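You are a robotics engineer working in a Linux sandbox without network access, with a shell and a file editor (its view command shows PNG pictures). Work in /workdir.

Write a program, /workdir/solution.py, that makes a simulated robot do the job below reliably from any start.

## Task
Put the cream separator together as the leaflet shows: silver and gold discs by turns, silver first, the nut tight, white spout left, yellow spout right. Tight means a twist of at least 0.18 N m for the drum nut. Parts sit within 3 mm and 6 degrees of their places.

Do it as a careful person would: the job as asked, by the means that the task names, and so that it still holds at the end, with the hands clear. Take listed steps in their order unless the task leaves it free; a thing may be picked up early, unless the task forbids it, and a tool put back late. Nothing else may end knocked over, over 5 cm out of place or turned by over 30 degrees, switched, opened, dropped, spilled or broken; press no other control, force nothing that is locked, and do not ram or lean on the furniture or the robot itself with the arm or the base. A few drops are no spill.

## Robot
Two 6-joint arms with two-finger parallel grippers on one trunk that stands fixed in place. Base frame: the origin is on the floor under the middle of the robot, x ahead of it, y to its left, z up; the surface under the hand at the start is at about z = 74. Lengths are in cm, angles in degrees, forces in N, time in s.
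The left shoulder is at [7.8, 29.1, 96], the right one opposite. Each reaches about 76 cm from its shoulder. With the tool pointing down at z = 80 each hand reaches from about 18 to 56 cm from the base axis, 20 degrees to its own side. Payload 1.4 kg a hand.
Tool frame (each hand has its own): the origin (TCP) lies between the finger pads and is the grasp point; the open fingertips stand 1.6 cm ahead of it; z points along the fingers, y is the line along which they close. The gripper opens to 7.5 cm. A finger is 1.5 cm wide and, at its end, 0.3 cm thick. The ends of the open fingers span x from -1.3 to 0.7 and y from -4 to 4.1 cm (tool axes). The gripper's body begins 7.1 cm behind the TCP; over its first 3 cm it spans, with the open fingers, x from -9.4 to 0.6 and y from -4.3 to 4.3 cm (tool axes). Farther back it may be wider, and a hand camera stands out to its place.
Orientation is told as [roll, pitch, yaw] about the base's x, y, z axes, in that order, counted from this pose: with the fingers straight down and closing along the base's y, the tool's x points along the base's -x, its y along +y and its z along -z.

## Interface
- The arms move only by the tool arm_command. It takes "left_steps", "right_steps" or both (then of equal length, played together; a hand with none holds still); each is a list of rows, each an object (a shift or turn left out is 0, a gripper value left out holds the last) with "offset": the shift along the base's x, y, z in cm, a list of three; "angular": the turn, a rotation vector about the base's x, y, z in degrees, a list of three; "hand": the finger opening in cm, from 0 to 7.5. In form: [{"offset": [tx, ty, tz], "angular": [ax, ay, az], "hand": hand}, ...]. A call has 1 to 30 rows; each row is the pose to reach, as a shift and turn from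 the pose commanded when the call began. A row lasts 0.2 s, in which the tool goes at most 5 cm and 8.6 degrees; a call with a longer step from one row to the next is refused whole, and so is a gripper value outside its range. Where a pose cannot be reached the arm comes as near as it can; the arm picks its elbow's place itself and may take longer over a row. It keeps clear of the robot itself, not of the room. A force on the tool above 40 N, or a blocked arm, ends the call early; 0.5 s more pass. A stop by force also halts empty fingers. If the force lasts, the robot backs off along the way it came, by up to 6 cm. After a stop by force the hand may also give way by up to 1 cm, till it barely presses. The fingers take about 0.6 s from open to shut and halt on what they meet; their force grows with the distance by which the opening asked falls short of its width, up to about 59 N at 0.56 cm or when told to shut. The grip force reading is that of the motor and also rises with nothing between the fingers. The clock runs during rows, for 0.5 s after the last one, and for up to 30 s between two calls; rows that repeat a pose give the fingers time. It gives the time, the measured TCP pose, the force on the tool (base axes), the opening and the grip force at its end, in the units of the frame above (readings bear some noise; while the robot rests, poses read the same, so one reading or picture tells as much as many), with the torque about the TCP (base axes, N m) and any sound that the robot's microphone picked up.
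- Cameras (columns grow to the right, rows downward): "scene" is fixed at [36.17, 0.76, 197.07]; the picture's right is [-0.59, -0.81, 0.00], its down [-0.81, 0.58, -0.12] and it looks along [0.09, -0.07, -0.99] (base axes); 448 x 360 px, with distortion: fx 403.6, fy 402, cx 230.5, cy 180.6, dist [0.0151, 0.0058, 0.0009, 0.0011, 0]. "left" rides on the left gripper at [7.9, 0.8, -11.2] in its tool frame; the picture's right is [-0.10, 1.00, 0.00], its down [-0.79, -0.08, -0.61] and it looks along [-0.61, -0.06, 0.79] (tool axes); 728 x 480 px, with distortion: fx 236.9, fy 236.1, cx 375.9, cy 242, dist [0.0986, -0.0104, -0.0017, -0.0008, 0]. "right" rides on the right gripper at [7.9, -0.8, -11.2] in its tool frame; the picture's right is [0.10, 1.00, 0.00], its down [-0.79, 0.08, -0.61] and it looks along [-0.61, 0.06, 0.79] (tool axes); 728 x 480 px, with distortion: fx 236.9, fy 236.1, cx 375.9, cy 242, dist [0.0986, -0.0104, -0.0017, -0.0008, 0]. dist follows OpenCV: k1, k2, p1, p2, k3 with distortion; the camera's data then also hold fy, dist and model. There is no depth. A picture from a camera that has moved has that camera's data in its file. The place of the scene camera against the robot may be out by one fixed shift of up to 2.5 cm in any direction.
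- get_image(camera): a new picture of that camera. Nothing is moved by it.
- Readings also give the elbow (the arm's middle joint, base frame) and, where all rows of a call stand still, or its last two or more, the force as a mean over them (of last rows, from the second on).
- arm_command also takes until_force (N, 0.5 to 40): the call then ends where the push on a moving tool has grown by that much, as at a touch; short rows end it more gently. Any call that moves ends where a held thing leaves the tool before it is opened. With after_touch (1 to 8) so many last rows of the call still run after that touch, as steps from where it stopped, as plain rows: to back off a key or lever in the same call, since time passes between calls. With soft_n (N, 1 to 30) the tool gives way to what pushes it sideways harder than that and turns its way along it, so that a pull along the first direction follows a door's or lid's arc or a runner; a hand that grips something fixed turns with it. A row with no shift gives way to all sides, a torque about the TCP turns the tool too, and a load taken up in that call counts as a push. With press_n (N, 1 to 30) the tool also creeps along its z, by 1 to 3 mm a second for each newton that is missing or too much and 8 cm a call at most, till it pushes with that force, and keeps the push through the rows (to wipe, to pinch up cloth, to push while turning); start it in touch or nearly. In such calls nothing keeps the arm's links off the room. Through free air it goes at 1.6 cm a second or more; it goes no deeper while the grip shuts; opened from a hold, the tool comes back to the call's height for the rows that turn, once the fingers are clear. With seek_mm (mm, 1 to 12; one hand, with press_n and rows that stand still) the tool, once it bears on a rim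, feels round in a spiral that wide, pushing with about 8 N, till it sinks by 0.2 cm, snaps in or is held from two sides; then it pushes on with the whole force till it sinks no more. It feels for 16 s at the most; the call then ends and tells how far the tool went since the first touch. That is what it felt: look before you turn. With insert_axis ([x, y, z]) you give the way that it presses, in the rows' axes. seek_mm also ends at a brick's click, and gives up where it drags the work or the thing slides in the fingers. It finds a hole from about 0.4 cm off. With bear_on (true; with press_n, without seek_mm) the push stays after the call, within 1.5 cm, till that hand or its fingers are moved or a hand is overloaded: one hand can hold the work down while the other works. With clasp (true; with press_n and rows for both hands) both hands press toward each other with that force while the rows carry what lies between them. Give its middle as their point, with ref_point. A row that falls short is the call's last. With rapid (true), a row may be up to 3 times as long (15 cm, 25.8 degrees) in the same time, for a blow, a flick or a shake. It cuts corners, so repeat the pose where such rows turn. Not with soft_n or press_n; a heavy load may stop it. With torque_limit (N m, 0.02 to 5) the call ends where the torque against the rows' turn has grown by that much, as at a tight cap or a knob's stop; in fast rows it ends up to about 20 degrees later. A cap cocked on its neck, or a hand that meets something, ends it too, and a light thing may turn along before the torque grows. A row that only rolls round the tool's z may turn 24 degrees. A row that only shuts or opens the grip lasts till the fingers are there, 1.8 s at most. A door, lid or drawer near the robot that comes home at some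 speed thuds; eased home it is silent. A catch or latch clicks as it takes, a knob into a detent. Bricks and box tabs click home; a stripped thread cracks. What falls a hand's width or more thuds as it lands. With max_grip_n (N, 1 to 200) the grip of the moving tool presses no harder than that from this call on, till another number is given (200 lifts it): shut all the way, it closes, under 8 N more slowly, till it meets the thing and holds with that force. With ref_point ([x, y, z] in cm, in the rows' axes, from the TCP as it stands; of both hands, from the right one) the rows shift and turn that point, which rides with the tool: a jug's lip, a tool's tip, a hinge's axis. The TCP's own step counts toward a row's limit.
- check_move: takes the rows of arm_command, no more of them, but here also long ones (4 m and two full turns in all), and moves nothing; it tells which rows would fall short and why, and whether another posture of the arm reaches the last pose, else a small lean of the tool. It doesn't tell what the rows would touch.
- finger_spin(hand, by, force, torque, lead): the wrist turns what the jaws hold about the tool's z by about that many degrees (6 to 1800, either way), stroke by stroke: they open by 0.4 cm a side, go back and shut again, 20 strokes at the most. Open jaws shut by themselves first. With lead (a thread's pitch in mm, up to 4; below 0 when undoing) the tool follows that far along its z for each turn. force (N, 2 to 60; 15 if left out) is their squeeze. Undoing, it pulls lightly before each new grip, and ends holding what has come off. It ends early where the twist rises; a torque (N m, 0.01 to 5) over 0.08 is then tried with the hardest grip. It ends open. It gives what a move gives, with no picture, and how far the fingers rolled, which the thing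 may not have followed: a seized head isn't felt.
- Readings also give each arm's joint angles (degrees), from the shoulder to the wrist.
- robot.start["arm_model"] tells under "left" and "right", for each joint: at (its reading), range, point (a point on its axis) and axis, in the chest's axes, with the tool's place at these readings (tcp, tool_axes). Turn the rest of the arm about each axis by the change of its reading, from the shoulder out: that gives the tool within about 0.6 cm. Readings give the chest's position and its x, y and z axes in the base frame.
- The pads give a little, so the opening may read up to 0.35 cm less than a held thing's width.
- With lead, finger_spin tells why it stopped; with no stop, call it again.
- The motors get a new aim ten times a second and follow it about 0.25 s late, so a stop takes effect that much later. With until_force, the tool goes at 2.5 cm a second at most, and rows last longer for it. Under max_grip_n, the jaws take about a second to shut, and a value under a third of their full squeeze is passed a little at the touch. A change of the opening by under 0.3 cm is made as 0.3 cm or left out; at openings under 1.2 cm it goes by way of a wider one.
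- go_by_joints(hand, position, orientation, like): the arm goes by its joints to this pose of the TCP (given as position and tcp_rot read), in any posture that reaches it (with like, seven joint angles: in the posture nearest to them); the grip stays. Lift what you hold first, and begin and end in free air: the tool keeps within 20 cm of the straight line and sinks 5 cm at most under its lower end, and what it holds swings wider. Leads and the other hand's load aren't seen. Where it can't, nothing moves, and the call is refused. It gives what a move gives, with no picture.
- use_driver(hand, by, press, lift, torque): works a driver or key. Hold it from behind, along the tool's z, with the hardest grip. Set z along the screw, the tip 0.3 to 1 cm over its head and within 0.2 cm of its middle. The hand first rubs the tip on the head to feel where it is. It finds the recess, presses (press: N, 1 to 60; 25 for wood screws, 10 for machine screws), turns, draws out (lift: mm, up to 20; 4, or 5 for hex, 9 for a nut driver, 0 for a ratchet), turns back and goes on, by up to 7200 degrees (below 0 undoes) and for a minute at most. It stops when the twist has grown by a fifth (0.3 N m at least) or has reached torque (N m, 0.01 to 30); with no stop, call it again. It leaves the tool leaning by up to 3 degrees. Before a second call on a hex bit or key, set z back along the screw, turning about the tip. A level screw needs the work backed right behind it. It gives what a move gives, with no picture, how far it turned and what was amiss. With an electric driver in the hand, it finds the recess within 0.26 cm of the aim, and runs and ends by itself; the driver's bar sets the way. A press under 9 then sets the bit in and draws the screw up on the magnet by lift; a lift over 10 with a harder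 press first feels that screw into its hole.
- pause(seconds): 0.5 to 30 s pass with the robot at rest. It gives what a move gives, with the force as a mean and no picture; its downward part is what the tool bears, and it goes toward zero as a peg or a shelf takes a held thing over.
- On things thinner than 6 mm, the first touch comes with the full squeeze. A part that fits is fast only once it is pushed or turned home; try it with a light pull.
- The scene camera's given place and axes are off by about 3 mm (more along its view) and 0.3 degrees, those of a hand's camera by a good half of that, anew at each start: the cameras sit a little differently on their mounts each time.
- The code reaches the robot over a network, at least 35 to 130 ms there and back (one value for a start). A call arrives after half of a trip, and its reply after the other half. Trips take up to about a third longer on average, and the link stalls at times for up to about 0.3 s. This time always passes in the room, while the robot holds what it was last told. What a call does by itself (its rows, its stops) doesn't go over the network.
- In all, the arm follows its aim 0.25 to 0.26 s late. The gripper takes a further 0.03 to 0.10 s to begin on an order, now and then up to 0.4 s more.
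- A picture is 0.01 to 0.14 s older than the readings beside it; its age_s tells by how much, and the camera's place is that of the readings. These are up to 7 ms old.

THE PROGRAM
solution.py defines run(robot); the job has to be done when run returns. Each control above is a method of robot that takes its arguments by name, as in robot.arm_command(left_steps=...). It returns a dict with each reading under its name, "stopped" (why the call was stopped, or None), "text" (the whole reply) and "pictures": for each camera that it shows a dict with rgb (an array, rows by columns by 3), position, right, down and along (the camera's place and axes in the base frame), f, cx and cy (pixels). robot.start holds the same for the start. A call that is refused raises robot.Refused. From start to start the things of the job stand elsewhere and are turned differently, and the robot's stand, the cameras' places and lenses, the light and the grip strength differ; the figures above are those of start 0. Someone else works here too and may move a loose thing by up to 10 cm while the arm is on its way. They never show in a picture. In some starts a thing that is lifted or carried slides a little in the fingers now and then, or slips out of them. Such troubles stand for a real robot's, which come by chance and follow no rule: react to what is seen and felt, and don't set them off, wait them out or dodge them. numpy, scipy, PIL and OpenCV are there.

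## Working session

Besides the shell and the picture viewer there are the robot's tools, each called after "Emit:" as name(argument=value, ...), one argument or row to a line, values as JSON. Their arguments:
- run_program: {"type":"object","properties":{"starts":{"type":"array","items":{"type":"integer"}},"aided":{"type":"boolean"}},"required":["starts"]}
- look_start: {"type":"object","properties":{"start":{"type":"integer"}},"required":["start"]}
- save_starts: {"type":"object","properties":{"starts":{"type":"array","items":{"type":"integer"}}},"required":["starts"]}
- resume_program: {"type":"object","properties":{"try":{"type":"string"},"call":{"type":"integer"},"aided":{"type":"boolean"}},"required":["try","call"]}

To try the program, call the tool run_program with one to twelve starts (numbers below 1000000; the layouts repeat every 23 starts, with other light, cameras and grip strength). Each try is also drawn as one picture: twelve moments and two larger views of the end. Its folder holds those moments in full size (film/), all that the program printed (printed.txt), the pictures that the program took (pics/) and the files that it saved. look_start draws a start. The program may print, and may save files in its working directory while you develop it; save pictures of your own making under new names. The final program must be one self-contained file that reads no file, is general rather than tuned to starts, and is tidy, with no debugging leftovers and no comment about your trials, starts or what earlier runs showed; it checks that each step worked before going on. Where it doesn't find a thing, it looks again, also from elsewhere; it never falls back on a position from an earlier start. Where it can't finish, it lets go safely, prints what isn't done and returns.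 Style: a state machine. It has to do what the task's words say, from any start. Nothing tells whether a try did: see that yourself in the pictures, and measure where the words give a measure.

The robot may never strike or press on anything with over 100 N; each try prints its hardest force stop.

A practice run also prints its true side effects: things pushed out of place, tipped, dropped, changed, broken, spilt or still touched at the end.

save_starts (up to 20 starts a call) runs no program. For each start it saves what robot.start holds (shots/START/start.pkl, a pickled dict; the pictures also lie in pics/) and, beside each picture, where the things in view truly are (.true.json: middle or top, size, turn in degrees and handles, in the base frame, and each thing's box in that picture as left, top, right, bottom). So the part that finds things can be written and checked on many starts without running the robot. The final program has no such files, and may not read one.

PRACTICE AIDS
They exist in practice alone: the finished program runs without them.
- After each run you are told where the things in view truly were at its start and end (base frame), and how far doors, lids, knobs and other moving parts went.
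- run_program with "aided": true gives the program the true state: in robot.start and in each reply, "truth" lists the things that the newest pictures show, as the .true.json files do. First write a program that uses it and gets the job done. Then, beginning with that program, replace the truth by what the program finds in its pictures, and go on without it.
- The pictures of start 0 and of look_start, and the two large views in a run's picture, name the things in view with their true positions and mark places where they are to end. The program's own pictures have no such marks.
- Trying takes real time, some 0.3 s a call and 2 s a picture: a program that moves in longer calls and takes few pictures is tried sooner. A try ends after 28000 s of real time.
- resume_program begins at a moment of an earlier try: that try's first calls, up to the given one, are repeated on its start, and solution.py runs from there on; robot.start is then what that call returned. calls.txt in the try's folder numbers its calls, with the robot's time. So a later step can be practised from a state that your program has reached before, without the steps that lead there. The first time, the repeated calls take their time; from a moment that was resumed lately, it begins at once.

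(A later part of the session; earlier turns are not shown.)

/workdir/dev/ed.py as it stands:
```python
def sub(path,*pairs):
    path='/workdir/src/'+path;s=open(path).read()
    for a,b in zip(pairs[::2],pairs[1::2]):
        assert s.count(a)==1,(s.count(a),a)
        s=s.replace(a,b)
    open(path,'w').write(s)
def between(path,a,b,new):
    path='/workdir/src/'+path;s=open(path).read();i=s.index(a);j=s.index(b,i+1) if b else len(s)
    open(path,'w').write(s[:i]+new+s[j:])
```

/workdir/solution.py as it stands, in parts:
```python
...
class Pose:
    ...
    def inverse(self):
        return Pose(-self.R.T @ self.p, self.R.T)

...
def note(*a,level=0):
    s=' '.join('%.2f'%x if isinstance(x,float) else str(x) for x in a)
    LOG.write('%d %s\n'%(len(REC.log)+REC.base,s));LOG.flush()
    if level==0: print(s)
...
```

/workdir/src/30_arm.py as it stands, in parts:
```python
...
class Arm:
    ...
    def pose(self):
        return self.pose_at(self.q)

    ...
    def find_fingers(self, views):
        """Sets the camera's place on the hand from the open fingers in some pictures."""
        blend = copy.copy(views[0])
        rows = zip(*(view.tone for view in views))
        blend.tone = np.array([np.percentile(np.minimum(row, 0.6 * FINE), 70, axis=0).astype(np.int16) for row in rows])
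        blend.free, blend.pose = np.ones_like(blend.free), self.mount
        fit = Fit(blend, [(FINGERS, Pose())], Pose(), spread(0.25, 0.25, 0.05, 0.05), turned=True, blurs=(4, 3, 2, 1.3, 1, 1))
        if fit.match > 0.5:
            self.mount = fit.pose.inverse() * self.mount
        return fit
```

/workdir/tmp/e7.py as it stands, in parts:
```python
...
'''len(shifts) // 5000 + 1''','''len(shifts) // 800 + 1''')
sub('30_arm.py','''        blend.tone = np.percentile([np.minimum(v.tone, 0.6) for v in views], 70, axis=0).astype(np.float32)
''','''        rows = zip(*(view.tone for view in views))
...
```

```bash
cd /workdir; sed -n 401,810p src/60_job.py
```

```text
            lift = np.clip(lift + 0.5 * (arm.force[2] + 5), 0, 20)
        arm.glide(self.stand.pose * hold, 0.6)
        note('by hand', self.stand.pose.p, self.stand.pose.yaw, level=1)

    # ---- states: moving a part

    def reach_for(self, arm, thing, grip):
        """Brings the open fingers round a thing, looking at it on the way."""
        self.travel(arm, arm.solve(backed(thing.pose * grip, BACK_OFF), 2.5))
        arm.take_up()
        arm.grip(thing.pinch.opening)
        for back, reach in ((2.8, 1.2), (0, 0)):
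            fit = refit(arm.look(), thing, self.things(), spread(0.6, 0.15, 1.5, 2), reach, True)
            if not fit:
                raise self.lose(thing, "isn't where it was")
            note('  seen', thing.kind, fit.pose.p - thing.pose.p, 'm %.2f' % fit.match, 'lean %.1f' % angle_between(fit.pose.axis, UP), level=1)
            thing.pose = fit.pose
            if back:
                arm.settle(backed(thing.pose * grip, back), 0.15)
        for _ in range(2):
            stopped = arm.glide(thing.pose * grip, 0.3, until_force=12)
            miss = arm.pose.p - (thing.pose * grip).p
            note('  at grip', miss, stopped, level=1)
            if stopped or abs(miss @ arm.pose.R[:, 1]) < 0.15 and np.linalg.norm(miss) < 0.3:
                break
        if stopped or np.linalg.norm(miss) > 0.5:
            raise Trouble(f"the fingers didn't get round the {thing.kind}")
        if thing.lies_flat:
            arm.glide(arm.pose.shifted(-1.2 * UP), 0.2, until_force=5)

    def pick(self):
        """Takes the part and lifts it."""
        arm, thing, grip = self.plan
        note('pick', thing.kind, arm.hand, thing.pose.p, 'tilt', angle_between(-UP, grip.axis), '' if self.step.bases else 'ASIDE', level=1)
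        pinch = thing.pinch
        thing.failures.append((thing.pose * grip).R)
        self.reach_for(arm, thing, grip)
        hold = arm.pose.inverse() * thing.pose
        arm.grip(0, pinch.force)
        note('  width', arm.opening, level=1)
        if arm.squeeze < 4 or not max(pinch.width - 0.45, 0.1) < arm.opening < pinch.width + (0.9 if pinch.offset else 0.25):
            raise Trouble(f"the fingers shut to {arm.opening:.1f} cm on the {thing.kind}")
        self.loose.remove(thing)
        arm.load, arm.hold, self.misses = thing, hold.shifted([0, grip.inverse().p[1] - hold.p[1], 0]), 0
        self.lift(arm)
        self.sight_load(arm.look())
        return self.carry

    def lift(self, arm):
        """Raises the part straight up, clear of the pegs or of the stack."""
        place = self.stand.pose.inverse()(self.footing(arm))
        clear = STEPS[len(self.stack) - 1].entry + HOVER if np.hypot(*place[:2]) < 4 else LIFT + max(REST[arm.load.kind], TRAY) - TABLE
        if place[2] < clear:
            arm.move(arm.pose.shifted((clear - place[2]) * UP), 0.7)
            arm.move(arm.pose.shifted(0.3 * UP), hold=2)

    @staticmethod
    def footing(arm):
        """The point under the middle of the part in the hand that is level with its lowest point."""
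        pose = arm.pose * arm.hold
        return pose.p - arm.load.shape.laid(pose.R).p

    def tool_for(self, height):
        """The tool's pose that holds the part on the axis at some height."""
        return self.axis * Pose(self.trim + UP * height, spin(self.turn)) * self.step.posture * self.arm.hold.inverse()

    def carry(self):
        """Brings the part over its place."""
        arm, step = self.arm, self.step
        if step.bases:
            self.axis = self.stand.pose
        setting = plan_setting(arm, step, arm.hold, self.axis, self.bodies())
        if not setting:
            raise Trouble(f"the {step.kind} can't be set down as it is held")
        self.turn, self.trim = setting[1], np.zeros(3)
        self.travel(arm, arm.solve(self.tool_for(step.entry + HOVER), 2.5))
        arm.take_up()
        return self.line_up

    def sight(self, reach=0.0):
        """The pose of the part in the hand from the stack's axis, by one picture."""
        view = self.arm.look()
        self.sight_load(view)
        hiders = [self.arm.load.body]
        axis = self.sight_stack(view, self.step.bases, hiders, reach) or self.sight_stack(view, self.step.bases, hiders, 3.0)
        if not axis:
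            raise self.lose(self.stand, "isn't where it was")
        self.axis = axis
        return axis.inverse() * self.arm.load.pose

    def aim(self, height, reach=0.0):
        """Corrects the hand until the part is seen on the stack's axis."""
        for attempt in range(4):
            seen = self.sight(0.0 if attempt else reach)
            note('  lined', seen.p - UP * height, 'lean', angle_between(UP, seen.axis), level=1)
            self.arm.settle(self.tool_for(height), point=self.arm.hold.p)
            if np.hypot(*seen.p[:2]) < 0.3 and angle_between(UP, seen.axis) < 2.5:
                return

    def line_up(self):
        """Lines the part up over the stack; after misses, a little to one side."""
        if self.misses > 4:
            raise Trouble(f"the {self.step.kind} doesn't go onto its seat")
        self.trim = 0.08 * max(self.misses, 2) * (self.misses > (0 if self.step.twist else 1)) * level(140 * self.misses)
        if self.step.bases:
            self.aim(self.step.entry + HOVER, 0.7)
        else:
            self.sight_load(self.arm.look())
            self.arm.settle(self.tool_for(self.step.entry + HOVER), point=self.arm.hold.p)
        return self.start_thread if self.step.twist else self.lower

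    def descend(self, height, end, stride):
        """Lowers the part between two heights till it bears on something. Returns the height that it got to."""
        arm, reached = self.arm, height
        for height in np.linspace(height, end, int(np.ceil((height - end) / stride)) + 1)[1:]:
            arm.move(self.tool_for(height), 0.5)
            reached = (self.axis.inverse() * arm.pose * arm.hold * self.step.posture.inverse()).p[2]
            note('  low %.2f' % height, (self.axis.inverse() * arm.pose)(arm.hold.p), arm.force, level=1)
            if arm.force[2] > 6 - WEIGHTS.get(self.step.kind, 0) / 2 or reached - height > 0.8:
                break
        return reached

    def lower(self):
        """Lowers the part onto its seat, and makes sure that it hasn't caught on the way."""
        step = self.step
        height, near = step.entry + HOVER, step.seat + (step.drop or 1.5)
        if step.drop or step.bases and height > near + 2:
            height = self.descend(height, near, 1.2)
            if height > near + 0.6:
                return self.missed
            if step.drop:
                return self.let_go
            self.aim(near)
        reached = self.descend(height, step.seat + (SLACK if step.play else -0.7), 0.45)
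        note('  felt %.2f' % (reached - step.seat), level=1)
        if not step.bases and reached > 2.2:
            self.spots = [spot for spot in self.spots if spot is not self.axis]
            raise Trouble(f"something is in the way of the {step.kind}")
        return self.centre if step.bases else self.let_go

    def centre(self):
        """Looks whether the part is down; one with play is first brought to the middle of its seat."""
        arm, step = self.arm, self.step
        for tries_left in reversed(range(4 if step.play else 1)):
            seen = self.sight()
            high, lean = proud(arm.load.shape, seen, step.seat), angle_between(UP, seen.axis)
            note('lowered', step.kind, seen.p - UP * step.seat, 'proud %.2f lean %.1f' % (high, lean), arm.force, level=1)
            if not tries_left or high > 1 or high < 0.35 and np.hypot(*seen.p[:2]) < 0.12 and lean < 1.5:
                break
            if tries_left < 3:
                self.trim -= 0.7 * seen.p * [1, 1, 0]
            arm.move(self.tool_for(step.seat + SLACK), 0.5, hold=1)
        return self.let_go if high < 0.45 and lean < 3 + 3 * (not step.play) else self.missed

    def missed(self):
        """Raises a part that has caught on a rim, to try again."""
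        note('MISSED', self.step.kind, self.misses)
        self.misses += 1
        self.lift(self.arm)
        return self.line_up

    def start_thread(self):
        """Feels the nut onto the spindle and gives it its first twist."""
        arm, step = self.arm, self.step
        arm.move(self.tool_for(step.entry + 0.2), 0.5)
        sunk = arm.seek()
        felt = (self.axis.inverse() * arm.pose)(arm.hold.p)
        note('  seek', sunk, felt, level=1)
        if not (0.3 < sunk < 0.9 and felt[2] < step.seat + 0.35 or felt[2] < step.seat + 0.05):
            return self.missed
        self.turn -= step.twist
        self.trim = felt * [1, 1, 0]
        arm.move(self.tool_for(felt[2] - 0.1), 1.0)
        return self.let_go

    def let_go(self):
        """Opens the fingers and draws the hand back."""
        arm, thing, step = self.arm, self.arm.load, self.step
        arm.follow([arm.q])
        thing.pose = (self.stand.pose if step.bases else self.axis) * Pose(UP * step.seat, spin(self.turn)) * step.posture
        arm.load = None
        (self.stack if step.bases else self.loose).append(thing)
        arm.grip(min(PINCHES[thing.kind].width + 1.2, 7.5))
        self.withdraw(arm)
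        return self.check if step.bases else self.check_aside

    def check_aside(self):
        """Measures a part that was put aside; it may have rolled or settled."""
        thing = self.loose[-1]
        thing.failures = []
        if not self.measure(self.arm, thing, spread(0.5, 0.3, 3, 3), 1.0):
            raise self.lose(thing, "isn't where it was put")
        return self.choose

    def check(self):
        """Looks whether the part sits where it belongs, from up to three places; if it doesn't, it is taken again."""
        arm, thing, step = self.arm, self.stack[-1], self.step
        good, bad = [], []
        for swing in (None, -30, 30):
            with suppress(NoWay):
                if seen := self.sight_top(arm.look() if swing is None else self.view_of(arm, thing, swing=swing), step):
                    off = 0 if step.turn is None else wrap(seen.yaw - step.turn, thing.shape.period)
                    note('placed', thing.kind, seen.p - UP * step.seat, 'lean %.1f off %.1f' % (angle_between(UP, seen.axis), off), level=1)
                    upright = np.hypot(*seen.axis[:2]) * max(thing.shape.height, 5) < 0.42
                    sits = upright and proud(thing.shape, seen, step.seat) < 0.4 and np.hypot(*seen.p[:2]) < 0.45
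                    (good if sits and abs(off) < (3 if step.turn else 12) else bad).append(seen)
            if len(good) >= step.looks:
                break
        if len(good) >= step.looks or good and not bad:
            shift = np.mean([seen.p for seen in good], 0) * [0.8, 0.8, 0] * step.play
            thing.pose = self.stand.pose * Pose(shift + UP * step.seat, spin(good[-1].yaw))
            return self.gauge if thing.kind in RINGS[2:] else self.choose
        if not bad:
            raise self.lose(thing, "doesn't show on the stack")
        thing.pose = self.stand.pose * bad[-1]
        self.loose.append(self.stack.pop())
        raise Trouble(f"the {thing.kind} doesn't sit right")

    def gauge(self):
        """Measures from two sides how far the rings are beside the stand's axis; the top one is taken again if that is too far."""
        rings, sights = [t for t in self.stack if t.kind in RINGS], []
        points = np.array([t.pose(5.8 * level(a) + 4 * UP) for t in [self.stand] + rings for a in range(0, 360, 60)])
        for swing in (0, -45, 45):
            with suppress(NoWay):
                self.travel(self.arm, plan_vantage(self.arm, points, self.bodies(), 21, swing, 20), 3)
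                view = self.arm.look()
                axis = self.sight_stack(view, ("stand",) + RINGS, reach=1.0)
                sights += [(view, axis)] * bool(axis)
        for ring, shift in zip(rings, ring_shifts(sights, self.stand, rings) if sights else ()):
            ring.pose = ring.pose.shifted(self.stand.pose.R @ shift)
        note('gauged', len(sights), *[self.stand.pose.inverse()(t.pose.p)[:2] for t in rings], level=1)
        if np.hypot(*self.stand.pose.inverse()(rings[-1].pose.p)[:2]) < 0.24 + 0.03 * self.troubles[len(self.stack) - 1]:
            return self.choose
        self.loose.append(self.stack.pop())
        raise Trouble(f"the {rings[-1].kind} sits beside the axis")

    # ---- states: screwing the nut down

    def nut_tool(self, azimuth, over=0.0):
        """The tool's pose for a grip on the nut."""
        arm, tilt, _ = self.plan
        return self.axis * Pose(UP * (self.nut_height + over)) * grip_pose(PINCHES["nut"], azimuth, tilt, 1)

    @property
    def nut_height(self):
        return self.stack[-1].pose.p[2] - self.stand.pose.p[2]

    def sight_nut(self, reach=0.0):
        """Measures where the spindle is, and how far down the nut is on it."""
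        view, nut = self.arm.look(), self.stack[-1]
        self.axis = self.sight_stack(view, ("hood",), reach=reach)
        if not self.axis:
            raise self.lose(self.stand, "isn't where it was")
        guess = self.axis * self.stand.pose.inverse() * nut.pose
        fit = Fit(view, [(nut.shape, Pose())], guess, spread(0.04, 0.3, 0.5), [t.body for t in self.stack[:-1]])
        if fit.match > 0.45:
            nut.pose = self.stand.pose * Pose(UP * max(self.axis.inverse()(fit.pose.p)[2], NUT_SEAT))
        note('  nut', self.axis.inverse()(fit.pose.p), fit.match, level=1)

    def reach_nut(self):
        """Brings the open fingers of the hand that can turn it best round the nut."""
        self.axis = self.stand.pose
        self.plan = plan_turning(self.arms, self.axis, self.bodies(self.stack[-1]))
        if not self.plan:
            raise Trouble("no hand can turn the nut")
        arm, tilt, azimuths = self.plan
        note('turning', arm.hand, tilt, azimuths[0], azimuths[-1], level=1)
        self.travel(arm, arm.solve(self.nut_tool(azimuths[0], 2.5), 2.5))
        arm.take_up()
        arm.grip(PINCHES["nut"].opening)
        self.sight_nut(0.8)
        arm.settle(self.nut_tool(azimuths[0], 1.6))
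        return self.run_down

    def sweep(self, azimuths):
        """Turns the hand about the spindle."""
        tools = [self.nut_tool(azimuth) for azimuth in azimuths]
        stopped = self.arm.follow([q for a, b in zip([self.arm.pose] + tools, tools) for q in self.arm.line(b, a)[-1:]], 4.0, hold=1)
        if stopped:
            raise Trouble(f"the hand was stopped at the nut: {stopped}")

    def grip_nut(self, force):
        arm, _, azimuths = self.plan
        self.sight_nut()
        arm.settle(self.nut_tool(azimuths[0]))
        arm.grip(0, force)
        if abs(arm.opening - PINCHES["nut"].width + 0.05) > 0.3:
            raise Trouble(f"the fingers shut to {arm.opening:.1f} cm on the nut")

    def loose_nut(self):
        """Lets the nut go, and takes the hand back for the next stroke."""
        arm, _, azimuths = self.plan
        arm.follow([arm.q])
        arm.grip(PINCHES["nut"].opening)
        self.sweep([a for a in azimuths[::-1] if wrap(a - (self.axis.inverse() * arm.pose).yaw + 180) > 0] or azimuths[:1])

    def run_down(self):
        """One stroke with a light grip, which slides on the nut once it bears on the hood."""
        arm, _, azimuths = self.plan
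        if len(self.twists) * (azimuths[0] - azimuths[-1]) > 12 * 360:
            raise self.lose(self.stack[-1], "doesn't run down its thread")
        self.grip_nut(22)
        self.sweep(azimuths[1:])
        twist = arm.torque[2]
        note('  stroke', len(self.twists), 'T %.2f h %.2f' % (twist, self.nut_height), arm.force, arm.opening, level=1)
        bears = len(self.twists) > 1 and twist > np.median(self.twists) + 0.12
        self.twists.append(twist)
        self.loose_nut()
        return self.tighten if bears or self.nut_height < NUT_SEAT + 0.03 else self.run_down

    def tighten(self):
        """One stroke in small steps with the hardest grip, till the twist is well over what is asked."""
        arm, _, azimuths = self.plan
        self.grip_nut(200)
        azimuth, twist = azimuths[0], 0.0
        while azimuth > azimuths[-1] and twist < NUT_TORQUE:
            azimuth -= 2 if twist > 0.1 else 5
            self.sweep([azimuth])
            twist = arm.torque[2] - np.median(self.twists)
            note('  tighten', azimuth, twist, arm.force, arm.opening, level=1)
        self.loose_nut()
        if twist < NUT_TORQUE:
            return self.run_down
        self.sight_nut()
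        if self.nut_height > NUT_SEAT + 0.3:
            raise Trouble("the nut is stiff before it is down")
        note('tight', len(self.twists), 'strokes, free %.2f, twist %.2f, h %.2f' % (np.median(self.twists), twist, self.nut_height))
        self.tight = True
        self.withdraw(arm)
        return self.choose

    # ---- states: troubles and the end

    def recover(self):
        """After a trouble: sees to what the hand still holds, or else opens it and gets it clear."""
        arm, count = self.arm, self.troubles[len(self.stack)]
        if arm and arm.holds():
            if count < 3 and self.step.bases and self.misses < 5 and not self.lost:
                return self.try_again
            return self.put_aside if count < PATIENCE + 2 else self.set_down
        if arm and arm.load:
            arm.load.pose = arm.pose * arm.hold
            self.lost.append(arm.load)
            arm.load = None
        if arm:
            arm.follow([arm.q])
            arm.grip(min(arm.opening + 1.5, 7.5))
            if gap(arm.balls(arm.q), self.bodies()) < 2.5:
                self.withdraw(arm)
        return self.choose

    def try_again(self):
        """Raises the part in the hand well clear, and looks how it is held before it is brought anew."""
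        arm = self.arm
        self.lift(arm)
        with suppress(NoWay):
            arm.move(arm.pose.shifted(3 * UP), hold=2)
        self.sight_load(arm.look())
        return self.carry

    def put_aside(self):
        """Takes the part in the hand back to where it was found, or to a free place, to be gripped anew."""
        arm, thing = self.arm, self.arm.load
        self.lift(arm)
        self.step = aside(thing.kind)
        for self.axis in self.places_for(thing):
            if plan_setting(arm, self.step, arm.hold, self.axis, self.bodies()):
                self.misses = 0
                return self.carry
        return self.set_down

    def places_for(self, thing):
        """Where the part in the hand may be put down, the best first."""
        free = thing.home and not any(t.overlaps(thing.shape, thing.home) for t in self.things())
        return [thing.home] * bool(free) + self.free_spots(thing)

    def set_down(self):
        """Takes the part over a free place at the lean at which it is held, lowers it till it touches, and lets it go."""
        arm, thing = self.arm, self.arm.load
        for spot, swing in itertools.product(self.places_for(thing), (0, -30, 30, -60, 60)):
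            tool = arm.pose.turned(spin(arm.outward(spot.p) - arm.outward(arm.pose.p) + swing), arm.pose.p)
            tool = spot * thing.shape.laid(tool.R @ arm.hold.R) * arm.hold.inverse()
            if ease(arm, [tool, tool.shifted((LIFT + 1) * UP)], arm.opening, []):
                with suppress(NoWay):
                    self.travel(arm, arm.solve(tool.shifted((LIFT + 1) * UP)))
                    break
        arm.glide(arm.pose.shifted((TABLE - 0.5 - self.footing(arm)[2]) * UP), 0.5, until_force=7)
        thing.pose, arm.load = arm.pose * arm.hold, None
        self.lost.append(thing)
        return self.recover

    def finish(self):
        """Takes the hands clear."""
        if self.arm:
            self.park(self.arm)
        return self.report

    def report(self):
        """Says what isn't done."""
        left = [step.kind for step in STEPS[max(len(self.stack) - 1, 0):]] + ["tightening the nut"] * (not self.tight)
        print("Not done: " + ", ".join(left) if left else "The cream separator is put together.")
        return None


def run(robot):
    Job(robot).run()
```

```bash
cd /workdir; python3 - <<'E'
import sys; sys.path.insert(0,'dev')
from ed import sub
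sub('30_arm.py',"            self.mount = fit.pose.inverse() * self.mount\n        return fit\n","            self.mount = fit.pose.inverse() * self.mount\n")
sub('60_job.py',"        arm, tilt, _ = self.plan\n        return self.axis","        _, tilt, _ = self.plan\n        return self.axis",
 "        arm, tilt, azimuths = self.plan\n        note('turning', arm.hand, tilt,","        arm, _, azimuths = self.plan\n        note('turning', arm.hand, self.plan[1],")
E
grep -n "find_fingers" src/*.py dev/*.py | head; python3 dev/final.py; python3 -m py_compile solution.py; grep -n -i -E "start [0-9]|trial|earlier run|debug|pickle|open\(" solution.py; ls runs | tail -3; du -sh runs
```

```text
src/30_arm.py:263:    def find_fingers(self, views):
src/60_job.py:217:            arm.find_fingers([view for view in views if view.arm is arm])
2317 lines; longest 147
057_start148
057_start149
057_start150
16G	runs
```

Emit:
run_program(
  starts=[151,152,153,154,155,156,157,158,159,160,161,162],
)

```text
start 151: the program ran to its end; ended at 1526 s after 940 calls; force stops 0; side effects: none; picture: runs/058_start151/film.png
truly, at the start (base frame, cm): cream separator stand middle [52.0, -7.1, 79.9], turned -179.0 degrees; drum foot middle [41.6, 14.4, 79.6], turned 82.0 degrees; silver cone disc middle [45.7, 33.8, 76.9], turned -90.0 degrees; gold cone disc middle [37.0, 42.5, 76.9], turned -90.0 degrees; silver cone disc middle [62.5, 14.5, 76.9], turned -90.0 degrees; gold cone disc middle [54.4, 33.8, 76.9], turned -90.0 degrees; silver cone disc middle [54.4, 42.5, 76.9], turned -90.0 degrees; gold cone disc middle [45.7, 25.1, 76.9], turned -90.0 degrees; silver cone disc middle [62.5, 23.5, 76.9], turned -90.0 degrees; gold cone disc middle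 [45.7, 42.5, 76.9], turned -90.0 degrees; silver cone disc middle [54.4, 25.1, 76.9], turned -90.0 degrees; blue neck disc middle [31.1, 24.1, 76.0], turned 89.0 degrees; drum hood middle [52.9, 10.9, 78.4], turned -103.0 degrees; white milk spout middle [39.6, -54.7, 77.6], turned 83.0 degrees; yellow cream spout middle [49.5, -33.2, 77.1], turned -91.0 degrees; float chamber middle [71.7, -38.5, 76.7], turned -98.0 degrees
truly, at the end (base frame, cm): cream separator stand middle [41.6, -9.0, 79.9], turned -91.0 degrees; drum foot middle [38.6, -9.0, 88.8], turned 84.0 degrees; drum hood middle [38.5, -8.9, 88.6], turned -141.0 degrees; white milk spout middle [38.7, -5.2, 87.8], turned -93.0 degrees; yellow cream spout middle [38.4, -12.9, 92.2], turned -91.0 degrees; float chamber middle [38.5, -9.2, 95.8], turned -52.0 degrees; red float middle [38.5, -9.1, 96.1], turned -150.0 degrees; milk tank middle [38.4, -9.2, 101.3], turned 22.0 degrees; milk stopper middle [38.4, -9.2, 103.5], turned -53.0 degrees; drum nut middle [38.6, -9.0, 92.9], turned -143.0 degrees; spout drying board middle [50.9, -41.8, 75.6], turned -91.0 degrees; disc drying board middle [49.5, 28.0, 76.1], turned -90.0 degrees
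check: the plug doesn't sit right
The cream separator is put together.

start 152: the program ran to its end; ended at 1631 s after 973 calls; force stops 0; side effects: none; picture: runs/058_start152/film.png
truly, at the start (base frame, cm): cream separator stand middle [53.9, 0.1, 79.9], turned -63.0 degrees; drum foot middle [27.7, 17.3, 79.6], turned 143.0 degrees; silver cone disc middle [40.7, 38.8, 76.9], turned -90.0 degrees; gold cone disc middle [32.0, 47.5, 76.9], turned -90.0 degrees; silver cone disc middle [57.5, 19.5, 76.9], turned -90.0 degrees; gold cone disc middle [49.4, 38.8, 76.9], turned -90.0 degrees; silver cone disc middle [49.4, 47.5, 76.9], turned -90.0 degrees; gold cone disc middle [40.7, 30.1, 76.9], turned -90.0 degrees; silver cone disc middle [57.5, 28.5, 76.9], turned -90.0 degrees; gold cone disc middle [40.7, 47.5, 76.9], turned -90.0 degrees; silver cone disc middle [49.4, 30.1, 76.9], turned -90.0 degrees; blue neck disc middle [27.6, 30.7, 76.2], turned -18.0 degrees; drum hood middle [47.9, 18.5, 78.4], turned -157.0 degrees; white milk spout middle [34.9, -44.0, 77.6], turned -90.0 degrees; yellow cream spout middle [50.5, -27.1, 77.1], turned -87.0 degrees; float chamber middle [66.8, -28.0, 76.8], turned 167.0 degrees
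truly, at the end (base frame, cm): cream separator stand middle [37.3, -6.4, 79.9], turned -90.0 degrees; drum foot middle [34.3, -6.4, 88.8], turned 85.0 degrees; drum hood middle [34.3, -6.4, 88.6], turned -170.0 degrees; white milk spout middle [34.2, -2.6, 87.8], turned -89.0 degrees; yellow cream spout middle [34.2, -10.3, 92.2], turned -90.0 degrees; float chamber middle [34.2, -6.4, 95.8], turned -152.0 degrees; milk tank middle [34.3, -6.3, 101.3], turned -117.0 degrees; milk stopper middle [34.2, -6.4, 103.5], turned -49.0 degrees; drum nut middle [34.3, -6.4, 92.9], turned 60.0 degrees; disc drying board middle [44.5, 33.0, 76.1], turned -90.0 degrees; spout drying board middle [48.4, -35.9, 75.6], turned -90.0 degrees
carry: the left arm was stopped on its way: stopped in row 8 (left hand): the held thing left the tool; the commanded pose is now the measured one
pick: the float isn't where it was
carry: the right arm was stopped on its way: stopped in row 5 (right hand): the held thing left the tool; the commanded pose is now the measured one
The cream separator is put together.

start 153: the program ran to its end; ended at 1626 s after 980 calls; force stops 0; side effects: none; picture: runs/058_start153/film.png
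truly, at the start (base frame, cm): cream separator stand middle [56.2, -8.7, 79.9], turned 97.0 degrees; drum foot middle [35.0, 10.4, 79.6], turned -7.0 degrees; silver cone disc middle [45.0, 34.0, 76.9], turned -85.0 degrees; gold cone disc middle [35.6, 42.0, 76.9], turned -85.0 degrees; silver cone disc middle [63.2, 16.1, 76.9], turned -85.0 degrees; gold cone disc middle [53.6, 34.7, 76.9], turned -85.0 degrees; silver cone disc middle [52.9, 43.4, 76.9], turned -85.0 degrees; gold cone disc middle [45.6, 25.3, 76.9], turned -85.0 degrees; silver cone disc middle [62.5, 25.1, 76.9], turned -85.0 degrees; gold cone disc middle [44.3, 42.7, 76.9], turned -85.0 degrees; silver cone disc middle [54.3, 26.0, 76.9], turned -85.0 degrees; blue neck disc middle [31.0, 25.0, 76.0], turned -19.0 degrees; drum hood middle [47.0, 12.4, 78.4], turned -133.0 degrees; white milk spout middle [38.5, -49.2, 77.6], turned -90.0 degrees; yellow cream spout middle [53.7, -25.8, 77.1], turned 1.0 degrees; float chamber middle [73.4, -29.7, 76.6], turned 155.0 degrees
truly, at the end (base frame, cm): cream separator stand middle [40.2, -9.8, 79.9], turned -91.0 degrees; white milk spout middle [37.2, -5.8, 87.8], turned -91.0 degrees; yellow cream spout middle [37.0, -13.5, 92.2], turned -90.0 degrees; float chamber middle [37.1, -9.6, 95.8], turned -166.0 degrees; red float middle [37.1, -9.5, 96.1], turned 13.0 degrees; milk tank middle [37.0, -9.7, 101.3], turned -51.0 degrees; milk stopper middle [37.0, -9.7, 103.5], turned -41.0 degrees; spout drying board middle [52.0, -41.0, 75.6], turned -90.0 degrees; disc drying board middle [49.2, 28.5, 76.1], turned -86.0 degrees
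carry: the left arm was stopped on its way: stopped in row 8 (left hand): the held thing left the tool; the commanded pose is now the measured one
The cream separator is put together.

start 154: the program ran to its end; ended at 1631 s after 960 calls; force stops 0; side effects: none; picture: runs/058_start154/film.png
truly, at the start (base frame, cm): cream separator stand middle [56.6, -3.0, 79.9], turned -88.0 degrees; drum foot middle [34.4, 16.0, 79.6], turned 17.0 degrees; silver cone disc middle [46.2, 37.1, 76.9], turned -102.0 degrees; gold cone disc middle [39.5, 47.4, 76.9], turned -102.0 degrees; silver cone disc middle [58.8, 14.8, 76.9], turned -102.0 degrees; gold cone disc middle [54.8, 35.4, 76.9], turned -102.0 degrees; silver cone disc middle [56.5, 43.9, 76.9], turned -102.0 degrees; gold cone disc middle [44.5, 28.6, 76.9], turned -102.0 degrees; silver cone disc middle [60.6, 23.6, 76.9], turned -102.0 degrees; gold cone disc middle [48.0, 45.6, 76.9], turned -102.0 degrees; silver cone disc middle [53.0, 26.8, 76.9], turned -102.0 degrees; blue neck disc middle [30.7, 30.8, 76.1], turned -2.0 degrees; drum hood middle [49.7, 17.4, 78.4], turned 123.0 degrees; white milk spout middle [30.1, -50.2, 77.6], turned 92.0 degrees; yellow cream spout middle [46.1, -27.6, 77.1], turned -93.0 degrees; float chamber middle [61.2, -28.4, 76.8], turned -173.0 degrees
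truly, at the end (base frame, cm): cream separator stand middle [36.6, -5.7, 79.9], turned -90.0 degrees; drum foot middle [33.6, -5.7, 88.8], turned -5.0 degrees; drum hood middle [33.6, -5.7, 88.6], turned 77.0 degrees; white milk spout middle [33.7, -1.8, 87.8], turned -90.0 degrees; yellow cream spout middle [33.6, -9.5, 92.2], turned -90.0 degrees; float chamber middle [33.6, -5.6, 95.8], turned -135.0 degrees; red float middle [33.6, -5.5, 96.1], turned -64.0 degrees; milk tank middle [33.6, -5.6, 101.3], turned -127.0 degrees; milk stopper middle [33.6, -5.7, 103.5], turned -55.0 degrees; drum nut middle [33.6, -5.7, 92.9], turned -40.0 degrees; spout drying board middle [47.1, -36.3, 75.6], turned -93.0 degrees; disc drying board middle [48.8, 30.7, 76.1], turned -102.0 degrees
The cream separator is put together.

start 155: the program ran to its end; ended at 1481 s after 877 calls; force stops 0; side effects: none; picture: runs/058_start155/film.png
truly, at the start (base frame, cm): cream separator stand middle [52.2, -4.5, 79.9], turned -5.0 degrees; drum foot middle [34.3, 15.6, 79.6], turned 52.0 degrees; silver cone disc middle [37.8, 38.6, 76.9], turned -90.0 degrees; gold cone disc middle [29.1, 47.3, 76.9], turned -90.0 degrees; silver cone disc middle [54.6, 19.3, 76.9], turned -90.0 degrees; gold cone disc middle [46.5, 38.6, 76.9], turned -90.0 degrees; silver cone disc middle [46.5, 47.3, 76.9], turned -90.0 degrees; gold cone disc middle [37.8, 29.9, 76.9], turned -90.0 degrees; silver cone disc middle [54.6, 28.3, 76.9], turned -90.0 degrees; gold cone disc middle [37.8, 47.3, 76.9], turned -90.0 degrees; silver cone disc middle [46.5, 29.9, 76.9], turned -90.0 degrees; blue neck disc middle [29.5, 31.9, 76.2], turned 165.0 degrees; drum hood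 middle [44.5, 21.9, 78.4], turned 97.0 degrees; white milk spout middle [32.5, -48.3, 77.6], turned -91.0 degrees; yellow cream spout middle [44.6, -31.6, 77.1], turned -91.0 degrees; float chamber middle [65.7, -28.9, 76.8], turned 15.0 degrees
truly, at the end (base frame, cm): cream separator stand middle [38.4, -7.7, 79.9], turned -89.0 degrees; drum foot middle [35.4, -7.7, 88.8], turned -4.0 degrees; drum hood middle [35.3, -7.7, 88.6], turned 52.0 degrees; white milk spout middle [35.3, -3.8, 87.8], turned -89.0 degrees; yellow cream spout middle [35.5, -11.4, 92.2], turned -89.0 degrees; float chamber middle [35.5, -7.6, 95.8], turned 49.0 degrees; red float middle [35.6, -7.6, 96.1], turned 144.0 degrees; milk tank middle [35.5, -7.7, 101.3], turned -105.0 degrees; milk stopper middle [35.6, -7.7, 103.5], turned -51.0 degrees; drum nut middle [35.4, -7.7, 92.9], turned 165.0 degrees; spout drying board middle [46.0, -40.2, 75.6], turned -91.0 degrees; disc drying board middle [41.6, 32.8, 76.1], turned -90.0 degrees
The cream separator is put together.

start 156: the program ran to its end; ended at 1600 s after 959 calls; force stops 0; side effects: none; picture: runs/058_start156/film.png
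truly, at the start (base frame, cm): cream separator stand middle [53.0, -3.7, 79.9], turned -11.0 degrees; drum foot middle [31.3, 20.1, 79.6], turned -23.0 degrees; silver cone disc middle [48.8, 39.9, 76.9], turned -106.0 degrees; gold cone disc middle [42.7, 50.6, 76.9], turned -106.0 degrees; silver cone disc middle [59.8, 16.8, 76.9], turned -106.0 degrees; gold cone disc middle [57.2, 37.5, 76.9], turned -106.0 degrees; silver cone disc middle [59.5, 45.9, 76.9], turned -106.0 degrees; gold cone disc middle [46.4, 31.5, 76.9], turned -106.0 degrees; silver cone disc middle [62.2, 25.4, 76.9], turned -106.0 degrees; gold cone disc middle [51.1, 48.2, 76.9], turned -106.0 degrees; silver cone disc middle [54.8, 29.1, 76.9], turned -106.0 degrees; blue neck disc middle [36.7, 28.6, 76.2], turned -21.0 degrees; drum hood middle [52.3, 20.7, 78.4], turned 81.0 degrees; white milk spout middle [33.5, -44.2, 77.6], turned -90.0 degrees; yellow cream spout middle [45.5, -27.4, 77.1], turned -90.0 degrees; float chamber middle [62.7, -26.2, 76.8], turned -92.0 degrees
truly, at the end (base frame, cm): cream separator stand middle [37.7, -5.6, 79.9], turned -87.0 degrees; drum foot middle [34.7, -5.7, 88.8], turned -92.0 degrees; drum hood middle [34.7, -5.8, 88.6], turned 36.0 degrees; white milk spout middle [34.6, -1.8, 87.8], turned -86.0 degrees; yellow cream spout middle [35.0, -9.5, 92.2], turned -87.0 degrees; float chamber middle [34.7, -5.7, 95.8], turned -52.0 degrees; red float middle [34.7, -5.6, 96.1], turned -88.0 degrees; milk tank middle [34.7, -5.7, 101.3], turned -172.0 degrees; milk stopper middle [34.7, -5.7, 103.5], turned -58.0 degrees; drum nut middle [34.7, -5.7, 92.9], turned -133.0 degrees; spout drying board middle [47.0, -36.0, 75.6], turned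 -90.0 degrees; disc drying board middle [50.9, 33.3, 76.1], turned -106.0 degrees
carry: the right arm was stopped on its way: stopped in row 8 (right hand): the held thing left the tool; the commanded pose is now the measured one
The cream separator is put together.

start 157: the program ran to its end; ended at 1581 s after 955 calls; force stops 0; side effects: none; picture: runs/058_start157/film.png
truly, at the start (base frame, cm): cream separator stand middle [55.4, 0.6, 79.9], turned -80.0 degrees; drum foot middle [31.3, 17.6, 79.6], turned -99.0 degrees; silver cone disc middle [41.1, 36.9, 76.9], turned -90.0 degrees; gold cone disc middle [32.5, 45.6, 76.9], turned -90.0 degrees; silver cone disc middle [57.9, 17.6, 76.9], turned -90.0 degrees; gold cone disc middle [49.8, 36.9, 76.9], turned -90.0 degrees; silver cone disc middle [49.9, 45.6, 76.9], turned -90.0 degrees; gold cone disc middle [41.1, 28.2, 76.9], turned -90.0 degrees; silver cone disc middle [57.9, 26.6, 76.9], turned -90.0 degrees; gold cone disc middle [41.2, 45.6, 76.9], turned -90.0 degrees; silver cone disc middle [49.8, 28.2, 76.9], turned -90.0 degrees; blue neck disc middle [28.3, 27.9, 76.2], turned 120.0 degrees; drum hood middle [49.1, 16.0, 78.4], turned 83.0 degrees; white milk spout middle [33.5, -44.2, 77.6], turned -90.0 degrees; yellow cream spout middle [50.8, -20.6, 77.1], turned 91.0 degrees; float chamber middle [66.1, -28.4, 76.8], turned 21.0 degrees
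truly, at the end (base frame, cm): cream separator stand middle [36.9, -4.4, 79.9], turned -89.0 degrees; drum foot middle [33.9, -4.4, 88.8], turned -94.0 degrees; drum hood middle [33.9, -4.4, 88.6], turned 48.0 degrees; white milk spout middle [33.9, -0.6, 87.8], turned -90.0 degrees; yellow cream spout middle [33.8, -8.2, 92.2], turned -90.0 degrees; float chamber middle [33.8, -4.3, 95.8], turned 62.0 degrees; red float middle [33.7, -4.4, 96.1], turned 123.0 degrees; milk tank middle [33.9, -4.2, 101.3], turned -178.0 degrees; milk stopper middle [33.8, -4.3, 103.5], turned -41.0 degrees; drum nut middle [33.9, -4.4, 92.9], turned -157.0 degrees; disc drying board middle [44.9, 31.1, 76.1], turned -90.0 degrees; spout drying board middle [47.0, -36.0, 75.6], turned -90.0 degrees
The cream separator is put together.

start 158: the program ran to its end; ended at 1526 s after 914 calls; force stops 0; side effects: none; picture: runs/058_start158/film.png
truly, at the start (base frame, cm): cream separator stand middle [53.3, -12.2, 79.9], turned -62.0 degrees; drum foot middle [37.8, 11.1, 79.6], turned 95.0 degrees; silver cone disc middle [43.5, 28.2, 76.9], turned -97.0 degrees; gold cone disc middle [35.9, 37.8, 76.9], turned -97.0 degrees; silver cone disc middle [57.9, 7.0, 76.9], turned -97.0 degrees; gold cone disc middle [52.2, 27.1, 76.9], turned -97.0 degrees; silver cone disc middle [53.2, 35.8, 76.9], turned -97.0 degrees; gold cone disc middle [42.5, 19.5, 76.9], turned -97.0 degrees; silver cone disc middle [59.0, 16.0, 76.9], turned -97.0 degrees; gold cone disc middle [44.6, 36.8, 76.9], turned -97.0 degrees; silver cone disc middle [51.1, 18.5, 76.9], turned -97.0 degrees; blue neck disc middle [28.5, 17.1, 76.2], turned -103.0 degrees; drum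 hood middle [48.3, 5.4, 78.4], turned 92.0 degrees; white milk spout middle [33.5, -54.2, 77.6], turned -90.0 degrees; yellow cream spout middle [45.5, -37.4, 77.1], turned -90.0 degrees; float chamber middle [61.1, -34.4, 76.8], turned -144.0 degrees
truly, at the end (base frame, cm): cream separator stand middle [37.0, -9.1, 79.9], turned -90.0 degrees; drum foot middle [34.0, -9.0, 88.8], turned -5.0 degrees; drum hood middle [34.0, -9.1, 88.6], turned 66.0 degrees; white milk spout middle [34.0, -5.3, 87.8], turned -90.0 degrees; yellow cream spout middle [34.0, -12.9, 92.2], turned -90.0 degrees; float chamber middle [34.0, -9.0, 95.8], turned -105.0 degrees; red float middle [34.0, -9.1, 96.1], turned 97.0 degrees; milk tank middle [34.1, -9.1, 101.3], turned -56.0 degrees; milk stopper middle [34.0, -9.1, 103.5], turned -32.0 degrees; drum nut middle [34.0, -9.0, 92.9], turned -58.0 degrees; spout drying board middle [47.0, -46.0, 75.6], turned -90.0 degrees; disc drying board middle [46.6, 22.0, 76.1], turned -97.0 degrees
carry: the left arm was stopped on its way: stopped in row 5 (left hand): the held thing left the tool; the commanded pose is now the measured one
The cream separator is put together.

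start 159: the program ran to its end; ended at 1569 s after 942 calls; force stops 0; side effects: none; picture: runs/058_start159/film.png
truly, at the start (base frame, cm): cream separator stand middle [58.5, -8.4, 79.9], turned -84.0 degrees; drum foot middle [34.2, 19.2, 79.6], turned 72.0 degrees; silver cone disc middle [48.3, 37.2, 76.9], turned -98.0 degrees; gold cone disc middle [40.8, 47.0, 76.9], turned -98.0 degrees; silver cone disc middle [62.3, 15.8, 76.9], turned -98.0 degrees; gold cone disc middle [56.9, 36.0, 76.9], turned -98.0 degrees; silver cone disc middle [58.1, 44.6, 76.9], turned -98.0 degrees; gold cone disc middle [47.1, 28.6, 76.9], turned -98.0 degrees; silver cone disc middle [63.5, 24.7, 76.9], turned -98.0 degrees; gold cone disc middle [49.4, 45.8, 76.9], turned -98.0 degrees; silver cone disc middle [55.7, 27.4, 76.9], turned -98.0 degrees; blue neck disc middle [38.5, 29.7, 76.2], turned -98.0 degrees; drum hood middle [52.0, 12.3, 78.4], turned -51.0 degrees; white milk spout middle [38.1, -49.7, 77.6], turned -93.0 degrees; yellow cream spout middle [50.9, -33.4, 77.1], turned -93.0 degrees; float chamber middle [68.4, -28.8, 76.8], turned 151.0 degrees
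truly, at the end (base frame, cm): cream separator stand middle [40.4, -8.0, 79.9], turned -91.0 degrees; drum foot middle [37.4, -7.9, 88.8], turned -6.0 degrees; drum hood middle [37.3, -8.0, 88.6], turned -88.0 degrees; white milk spout middle [37.5, -4.1, 87.8], turned -91.0 degrees; yellow cream spout middle [37.3, -11.7, 92.2], turned -91.0 degrees; float chamber middle [37.4, -7.9, 95.8], turned -173.0 degrees; red float middle [37.4, -7.9, 96.1], turned 150.0 degrees; milk tank middle [37.5, -7.9, 101.3], turned -73.0 degrees; milk stopper middle [37.5, -7.8, 103.5], turned -44.0 degrees; drum nut middle [37.4, -7.9, 92.9], turned -48.0 degrees; spout drying board middle [52.0, -42.2, 75.6], turned -93.0 degrees; disc drying board middle [51.2, 30.9, 76.1], turned -98.0 degrees
pick: the neck isn't where it was
pick: the bowl isn't where it was
The cream separator is put together.

start 160: the program ran to its end; ended at 1569 s after 980 calls; force stops 0; side effects: none; picture: runs/058_start160/film.png
truly, at the start (base frame, cm): cream separator stand middle [55.0, -5.8, 79.9], turned -69.0 degrees; drum foot middle [42.7, 13.0, 79.6], turned 111.0 degrees; silver cone disc middle [48.3, 34.0, 76.9], turned -96.0 degrees; gold cone disc middle [40.5, 43.5, 76.9], turned -96.0 degrees; silver cone disc middle [63.1, 13.2, 76.9], turned -96.0 degrees; gold cone disc middle [57.0, 33.2, 76.9], turned -96.0 degrees; silver cone disc middle [57.8, 41.8, 76.9], turned -96.0 degrees; gold cone disc middle [47.5, 25.4, 76.9], turned -96.0 degrees; silver cone disc middle [64.0, 22.1, 76.9], turned -96.0 degrees; gold cone disc middle [49.2, 42.7, 76.9], turned -96.0 degrees; silver cone disc middle [56.1, 24.5, 76.9], turned -96.0 degrees;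 blue neck disc middle [35.9, 25.6, 76.2], turned -100.0 degrees; drum hood middle [52.2, 14.2, 78.4], turned -96.0 degrees; white milk spout middle [38.5, -49.2, 77.6], turned -90.0 degrees; yellow cream spout middle [50.5, -32.4, 77.1], turned -90.0 degrees; float chamber middle [64.3, -32.3, 76.8], turned 98.0 degrees
truly, at the end (base frame, cm): cream separator stand middle [40.7, -9.3, 79.9], turned -90.0 degrees; drum foot middle [37.7, -9.3, 88.8], turned 85.0 degrees; drum hood middle [37.7, -9.3, 88.6], turned -132.0 degrees; white milk spout middle [37.6, -5.5, 87.8], turned -91.0 degrees; yellow cream spout middle [37.6, -13.2, 92.2], turned -91.0 degrees; float chamber middle [37.6, -9.4, 95.8], turned 135.0 degrees; red float middle [37.6, -9.3, 96.1], turned -86.0 degrees; milk tank middle [37.6, -9.3, 101.3], turned -100.0 degrees; milk stopper middle [37.7, -9.3, 103.5], turned -51.0 degrees; drum nut middle [37.7, -9.3, 92.9], turned 151.0 degrees; spout drying board middle [52.0, -41.0, 75.6], turned -90.0 degrees; disc drying board middle [51.5, 27.9, 76.1], turned -96.0 degrees
The cream separator is put together.

start 161: the program ran to its end; ended at 1577 s after 941 calls; force stops 0; side effects: none; picture: runs/058_start161/film.png
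truly, at the start (base frame, cm): cream separator stand middle [55.5, -7.3, 79.9], turned -55.0 degrees; drum foot middle [42.2, 14.5, 79.6], turned -104.0 degrees; silver cone disc middle [45.4, 33.7, 76.9], turned -89.0 degrees; gold cone disc middle [36.5, 42.2, 76.9], turned -89.0 degrees; silver cone disc middle [62.6, 14.8, 76.9], turned -89.0 degrees; gold cone disc middle [54.1, 33.9, 76.9], turned -89.0 degrees; silver cone disc middle [53.9, 42.6, 76.9], turned -89.0 degrees; gold cone disc middle [45.6, 25.0, 76.9], turned -89.0 degrees; silver cone disc middle [62.4, 23.8, 76.9], turned -89.0 degrees; gold cone disc middle [45.2, 42.4, 76.9], turned -89.0 degrees; silver cone disc middle [54.3, 25.2, 76.9], turned -89.0 degrees; blue neck disc middle [31.0, 21.7, 76.0], turned -44.0 degrees; drum hood middle [53.1, 13.4, 78.4], turned 119.0 degrees; white milk spout middle [39.6, -48.8, 77.6], turned -90.0 degrees; yellow cream spout middle [51.7, -32.0, 77.1], turned -90.0 degrees; float chamber middle [70.2, -30.7, 76.8], turned -22.0 degrees
truly, at the end (base frame, cm): cream separator stand middle [40.1, -7.7, 79.9], turned -90.0 degrees; drum foot middle [37.1, -7.7, 88.8], turned -95.0 degrees; drum hood middle [37.0, -7.8, 88.6], turned 89.0 degrees; white milk spout middle [37.1, -4.0, 87.8], turned -90.0 degrees; yellow cream spout middle [36.9, -11.6, 92.2], turned -90.0 degrees; float chamber middle [36.9, -7.7, 95.8], turned 31.0 degrees; red float middle [36.9, -7.5, 96.1], turned -105.0 degrees; milk tank middle [36.9, -7.7, 101.3], turned 24.0 degrees; milk stopper middle [36.9, -7.7, 103.5], turned -49.0 degrees; drum nut middle [37.1, -7.7, 92.9], turned -125.0 degrees; spout drying board middle [53.2, -40.7, 75.6], turned -90.0 degrees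; disc drying board middle [49.3, 28.0, 76.1], turned -89.0 degrees
pick: the nut isn't where it was
carry: the right arm was stopped on its way: stopped in row 12 (right hand): the held thing left the tool; the commanded pose is now the measured one
The cream separator is put together.

start 162: the program ran to its end; ended at 1733 s after 967 calls; force stops 0; side effects: none; picture: runs/058_start162/film.png
truly, at the start (base frame, cm): cream separator stand middle [49.2, 3.2, 79.9], turned 27.0 degrees; drum foot middle [39.2, 22.6, 79.6], turned -35.0 degrees; silver cone disc middle [43.8, 43.9, 76.9], turned -90.0 degrees; gold cone disc middle [35.0, 52.6, 76.9], turned -90.0 degrees; silver cone disc middle [60.7, 24.7, 76.9], turned -90.0 degrees; gold cone disc middle [52.5, 43.9, 76.9], turned -90.0 degrees; silver cone disc middle [52.4, 52.6, 76.9], turned -90.0 degrees; gold cone disc middle [43.8, 35.2, 76.9], turned -90.0 degrees; silver cone disc middle [60.6, 33.7, 76.9], turned -90.0 degrees; gold cone disc middle [43.7, 52.6, 76.9], turned -90.0 degrees; silver cone disc middle [52.5, 35.2, 76.9], turned -90.0 degrees; blue neck disc middle [34.2, 36.8, 76.2], turned 56.0 degrees; drum hood middle [49.7, 24.6, 78.4], turned -90.0 degrees; white milk spout middle [35.8, -45.1, 77.6], turned 99.0 degrees; yellow cream spout middle [50.6, -22.4, 77.1], turned -90.0 degrees; float chamber middle [72.9, -22.4, 76.7], turned 9.0 degrees
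truly, at the end (base frame, cm): cream separator stand middle [40.6, -2.7, 79.9], turned -89.0 degrees; white milk spout middle [37.7, 1.0, 87.8], turned -90.0 degrees; yellow cream spout middle [37.8, -6.6, 92.2], turned -89.0 degrees; red float middle [37.6, -2.7, 96.1], turned 40.0 degrees; milk tank middle [37.7, -2.7, 101.3], turned 70.0 degrees; milk stopper middle [37.6, -2.7, 103.5], turned -62.0 degrees; disc drying board middle [47.6, 38.1, 76.1], turned -90.0 degrees; spout drying board middle [52.0, -31.0, 75.6], turned -90.0 degrees
pick: the foot isn't where it was
carry: the left arm was stopped on its way: stopped in row 5 (left hand): the held thing left the tool; the commanded pose is now the measured one
pick: the left arm was stopped: stopped in row 3 (left hand): the held thing left the tool; the commanded pose is now the measured one
carry: the left arm was stopped on its way: stopped in row 9 (left hand): the held thing left the tool; the commanded pose is now the measured one
The cream separator is put together.
```

View /workdir/runs/058_start162/film.png

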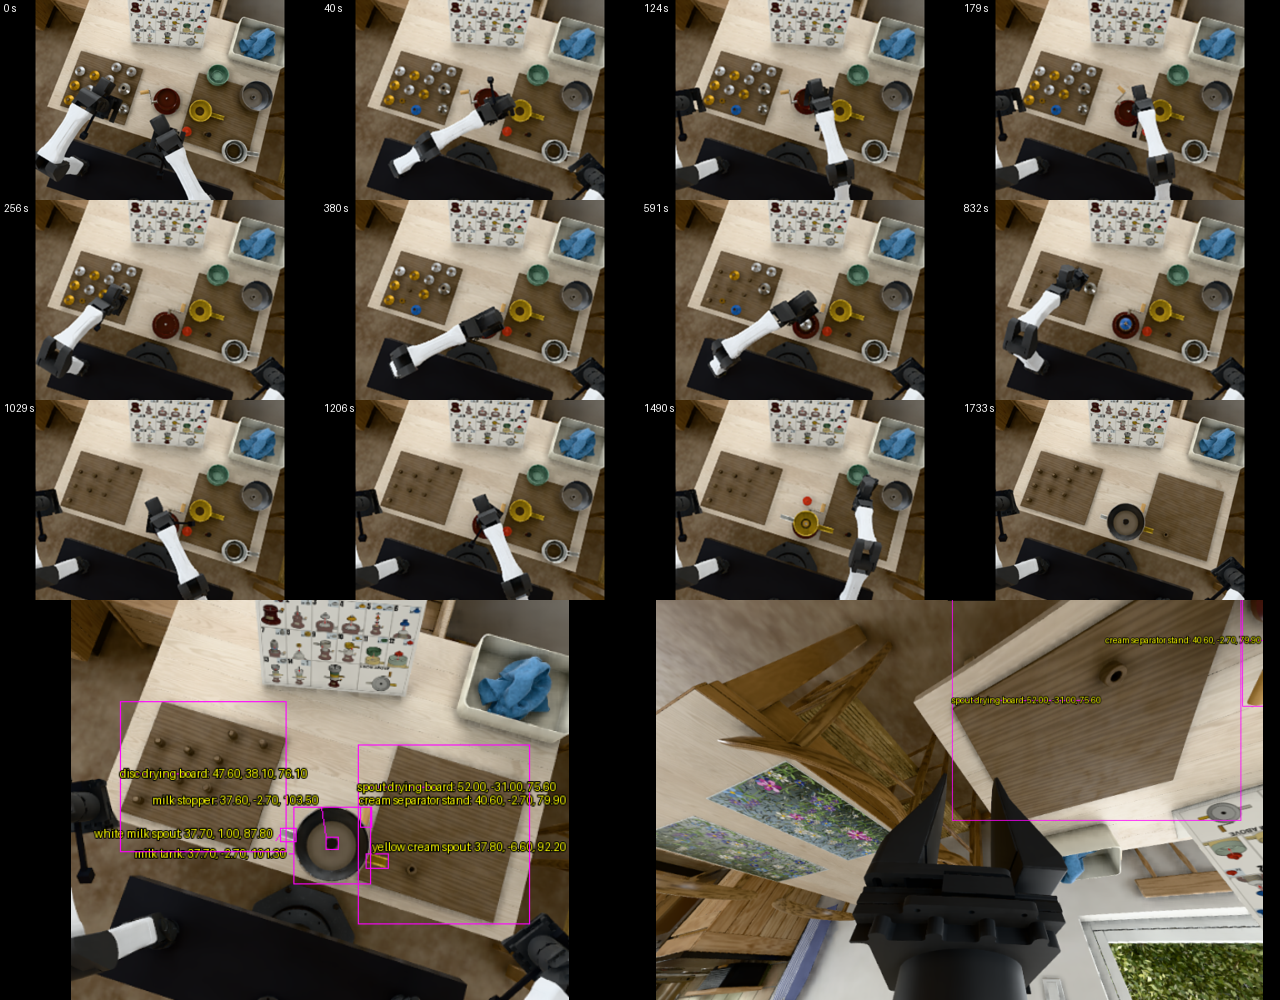

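```bash
cd /workdir; ls runs/058_start162 runs/058_start162/film; ls runs/058_start162/pics | wc -l; head -5 runs/058_start162/calls.txt; du -sh runs/058_start162; cat runs/058_start162/printed.txt
```

```text
runs/058_start162:
calls.txt
film
film.png
pics
printed.txt
solution.py

runs/058_start162/film:
00_0s.png
01_40s.png
02_124s.png
03_179s.png
04_256s.png
05_380s.png
06_591s.png
07_832s.png
08_1029s.png
09_1206s.png
10_1490s.png
11_1733s.png
452
1 3.7 s arm_command
2 7.3 s arm_command
3 7.5 s get_image
4 10.3 s arm_command
5 10.4 s get_image
121M	runs/058_start162
pick: the foot isn't where it was
carry: the left arm was stopped on its way: stopped in row 5 (left hand): the held thing left the tool; the commanded pose is now the measured one
pick: the left arm was stopped: stopped in row 3 (left hand): the held thing left the tool; the commanded pose is now the measured one
carry: the left arm was stopped on its way: stopped in row 9 (left hand): the held thing left the tool; the commanded pose is now the measured one
The cream separator is put together.
```

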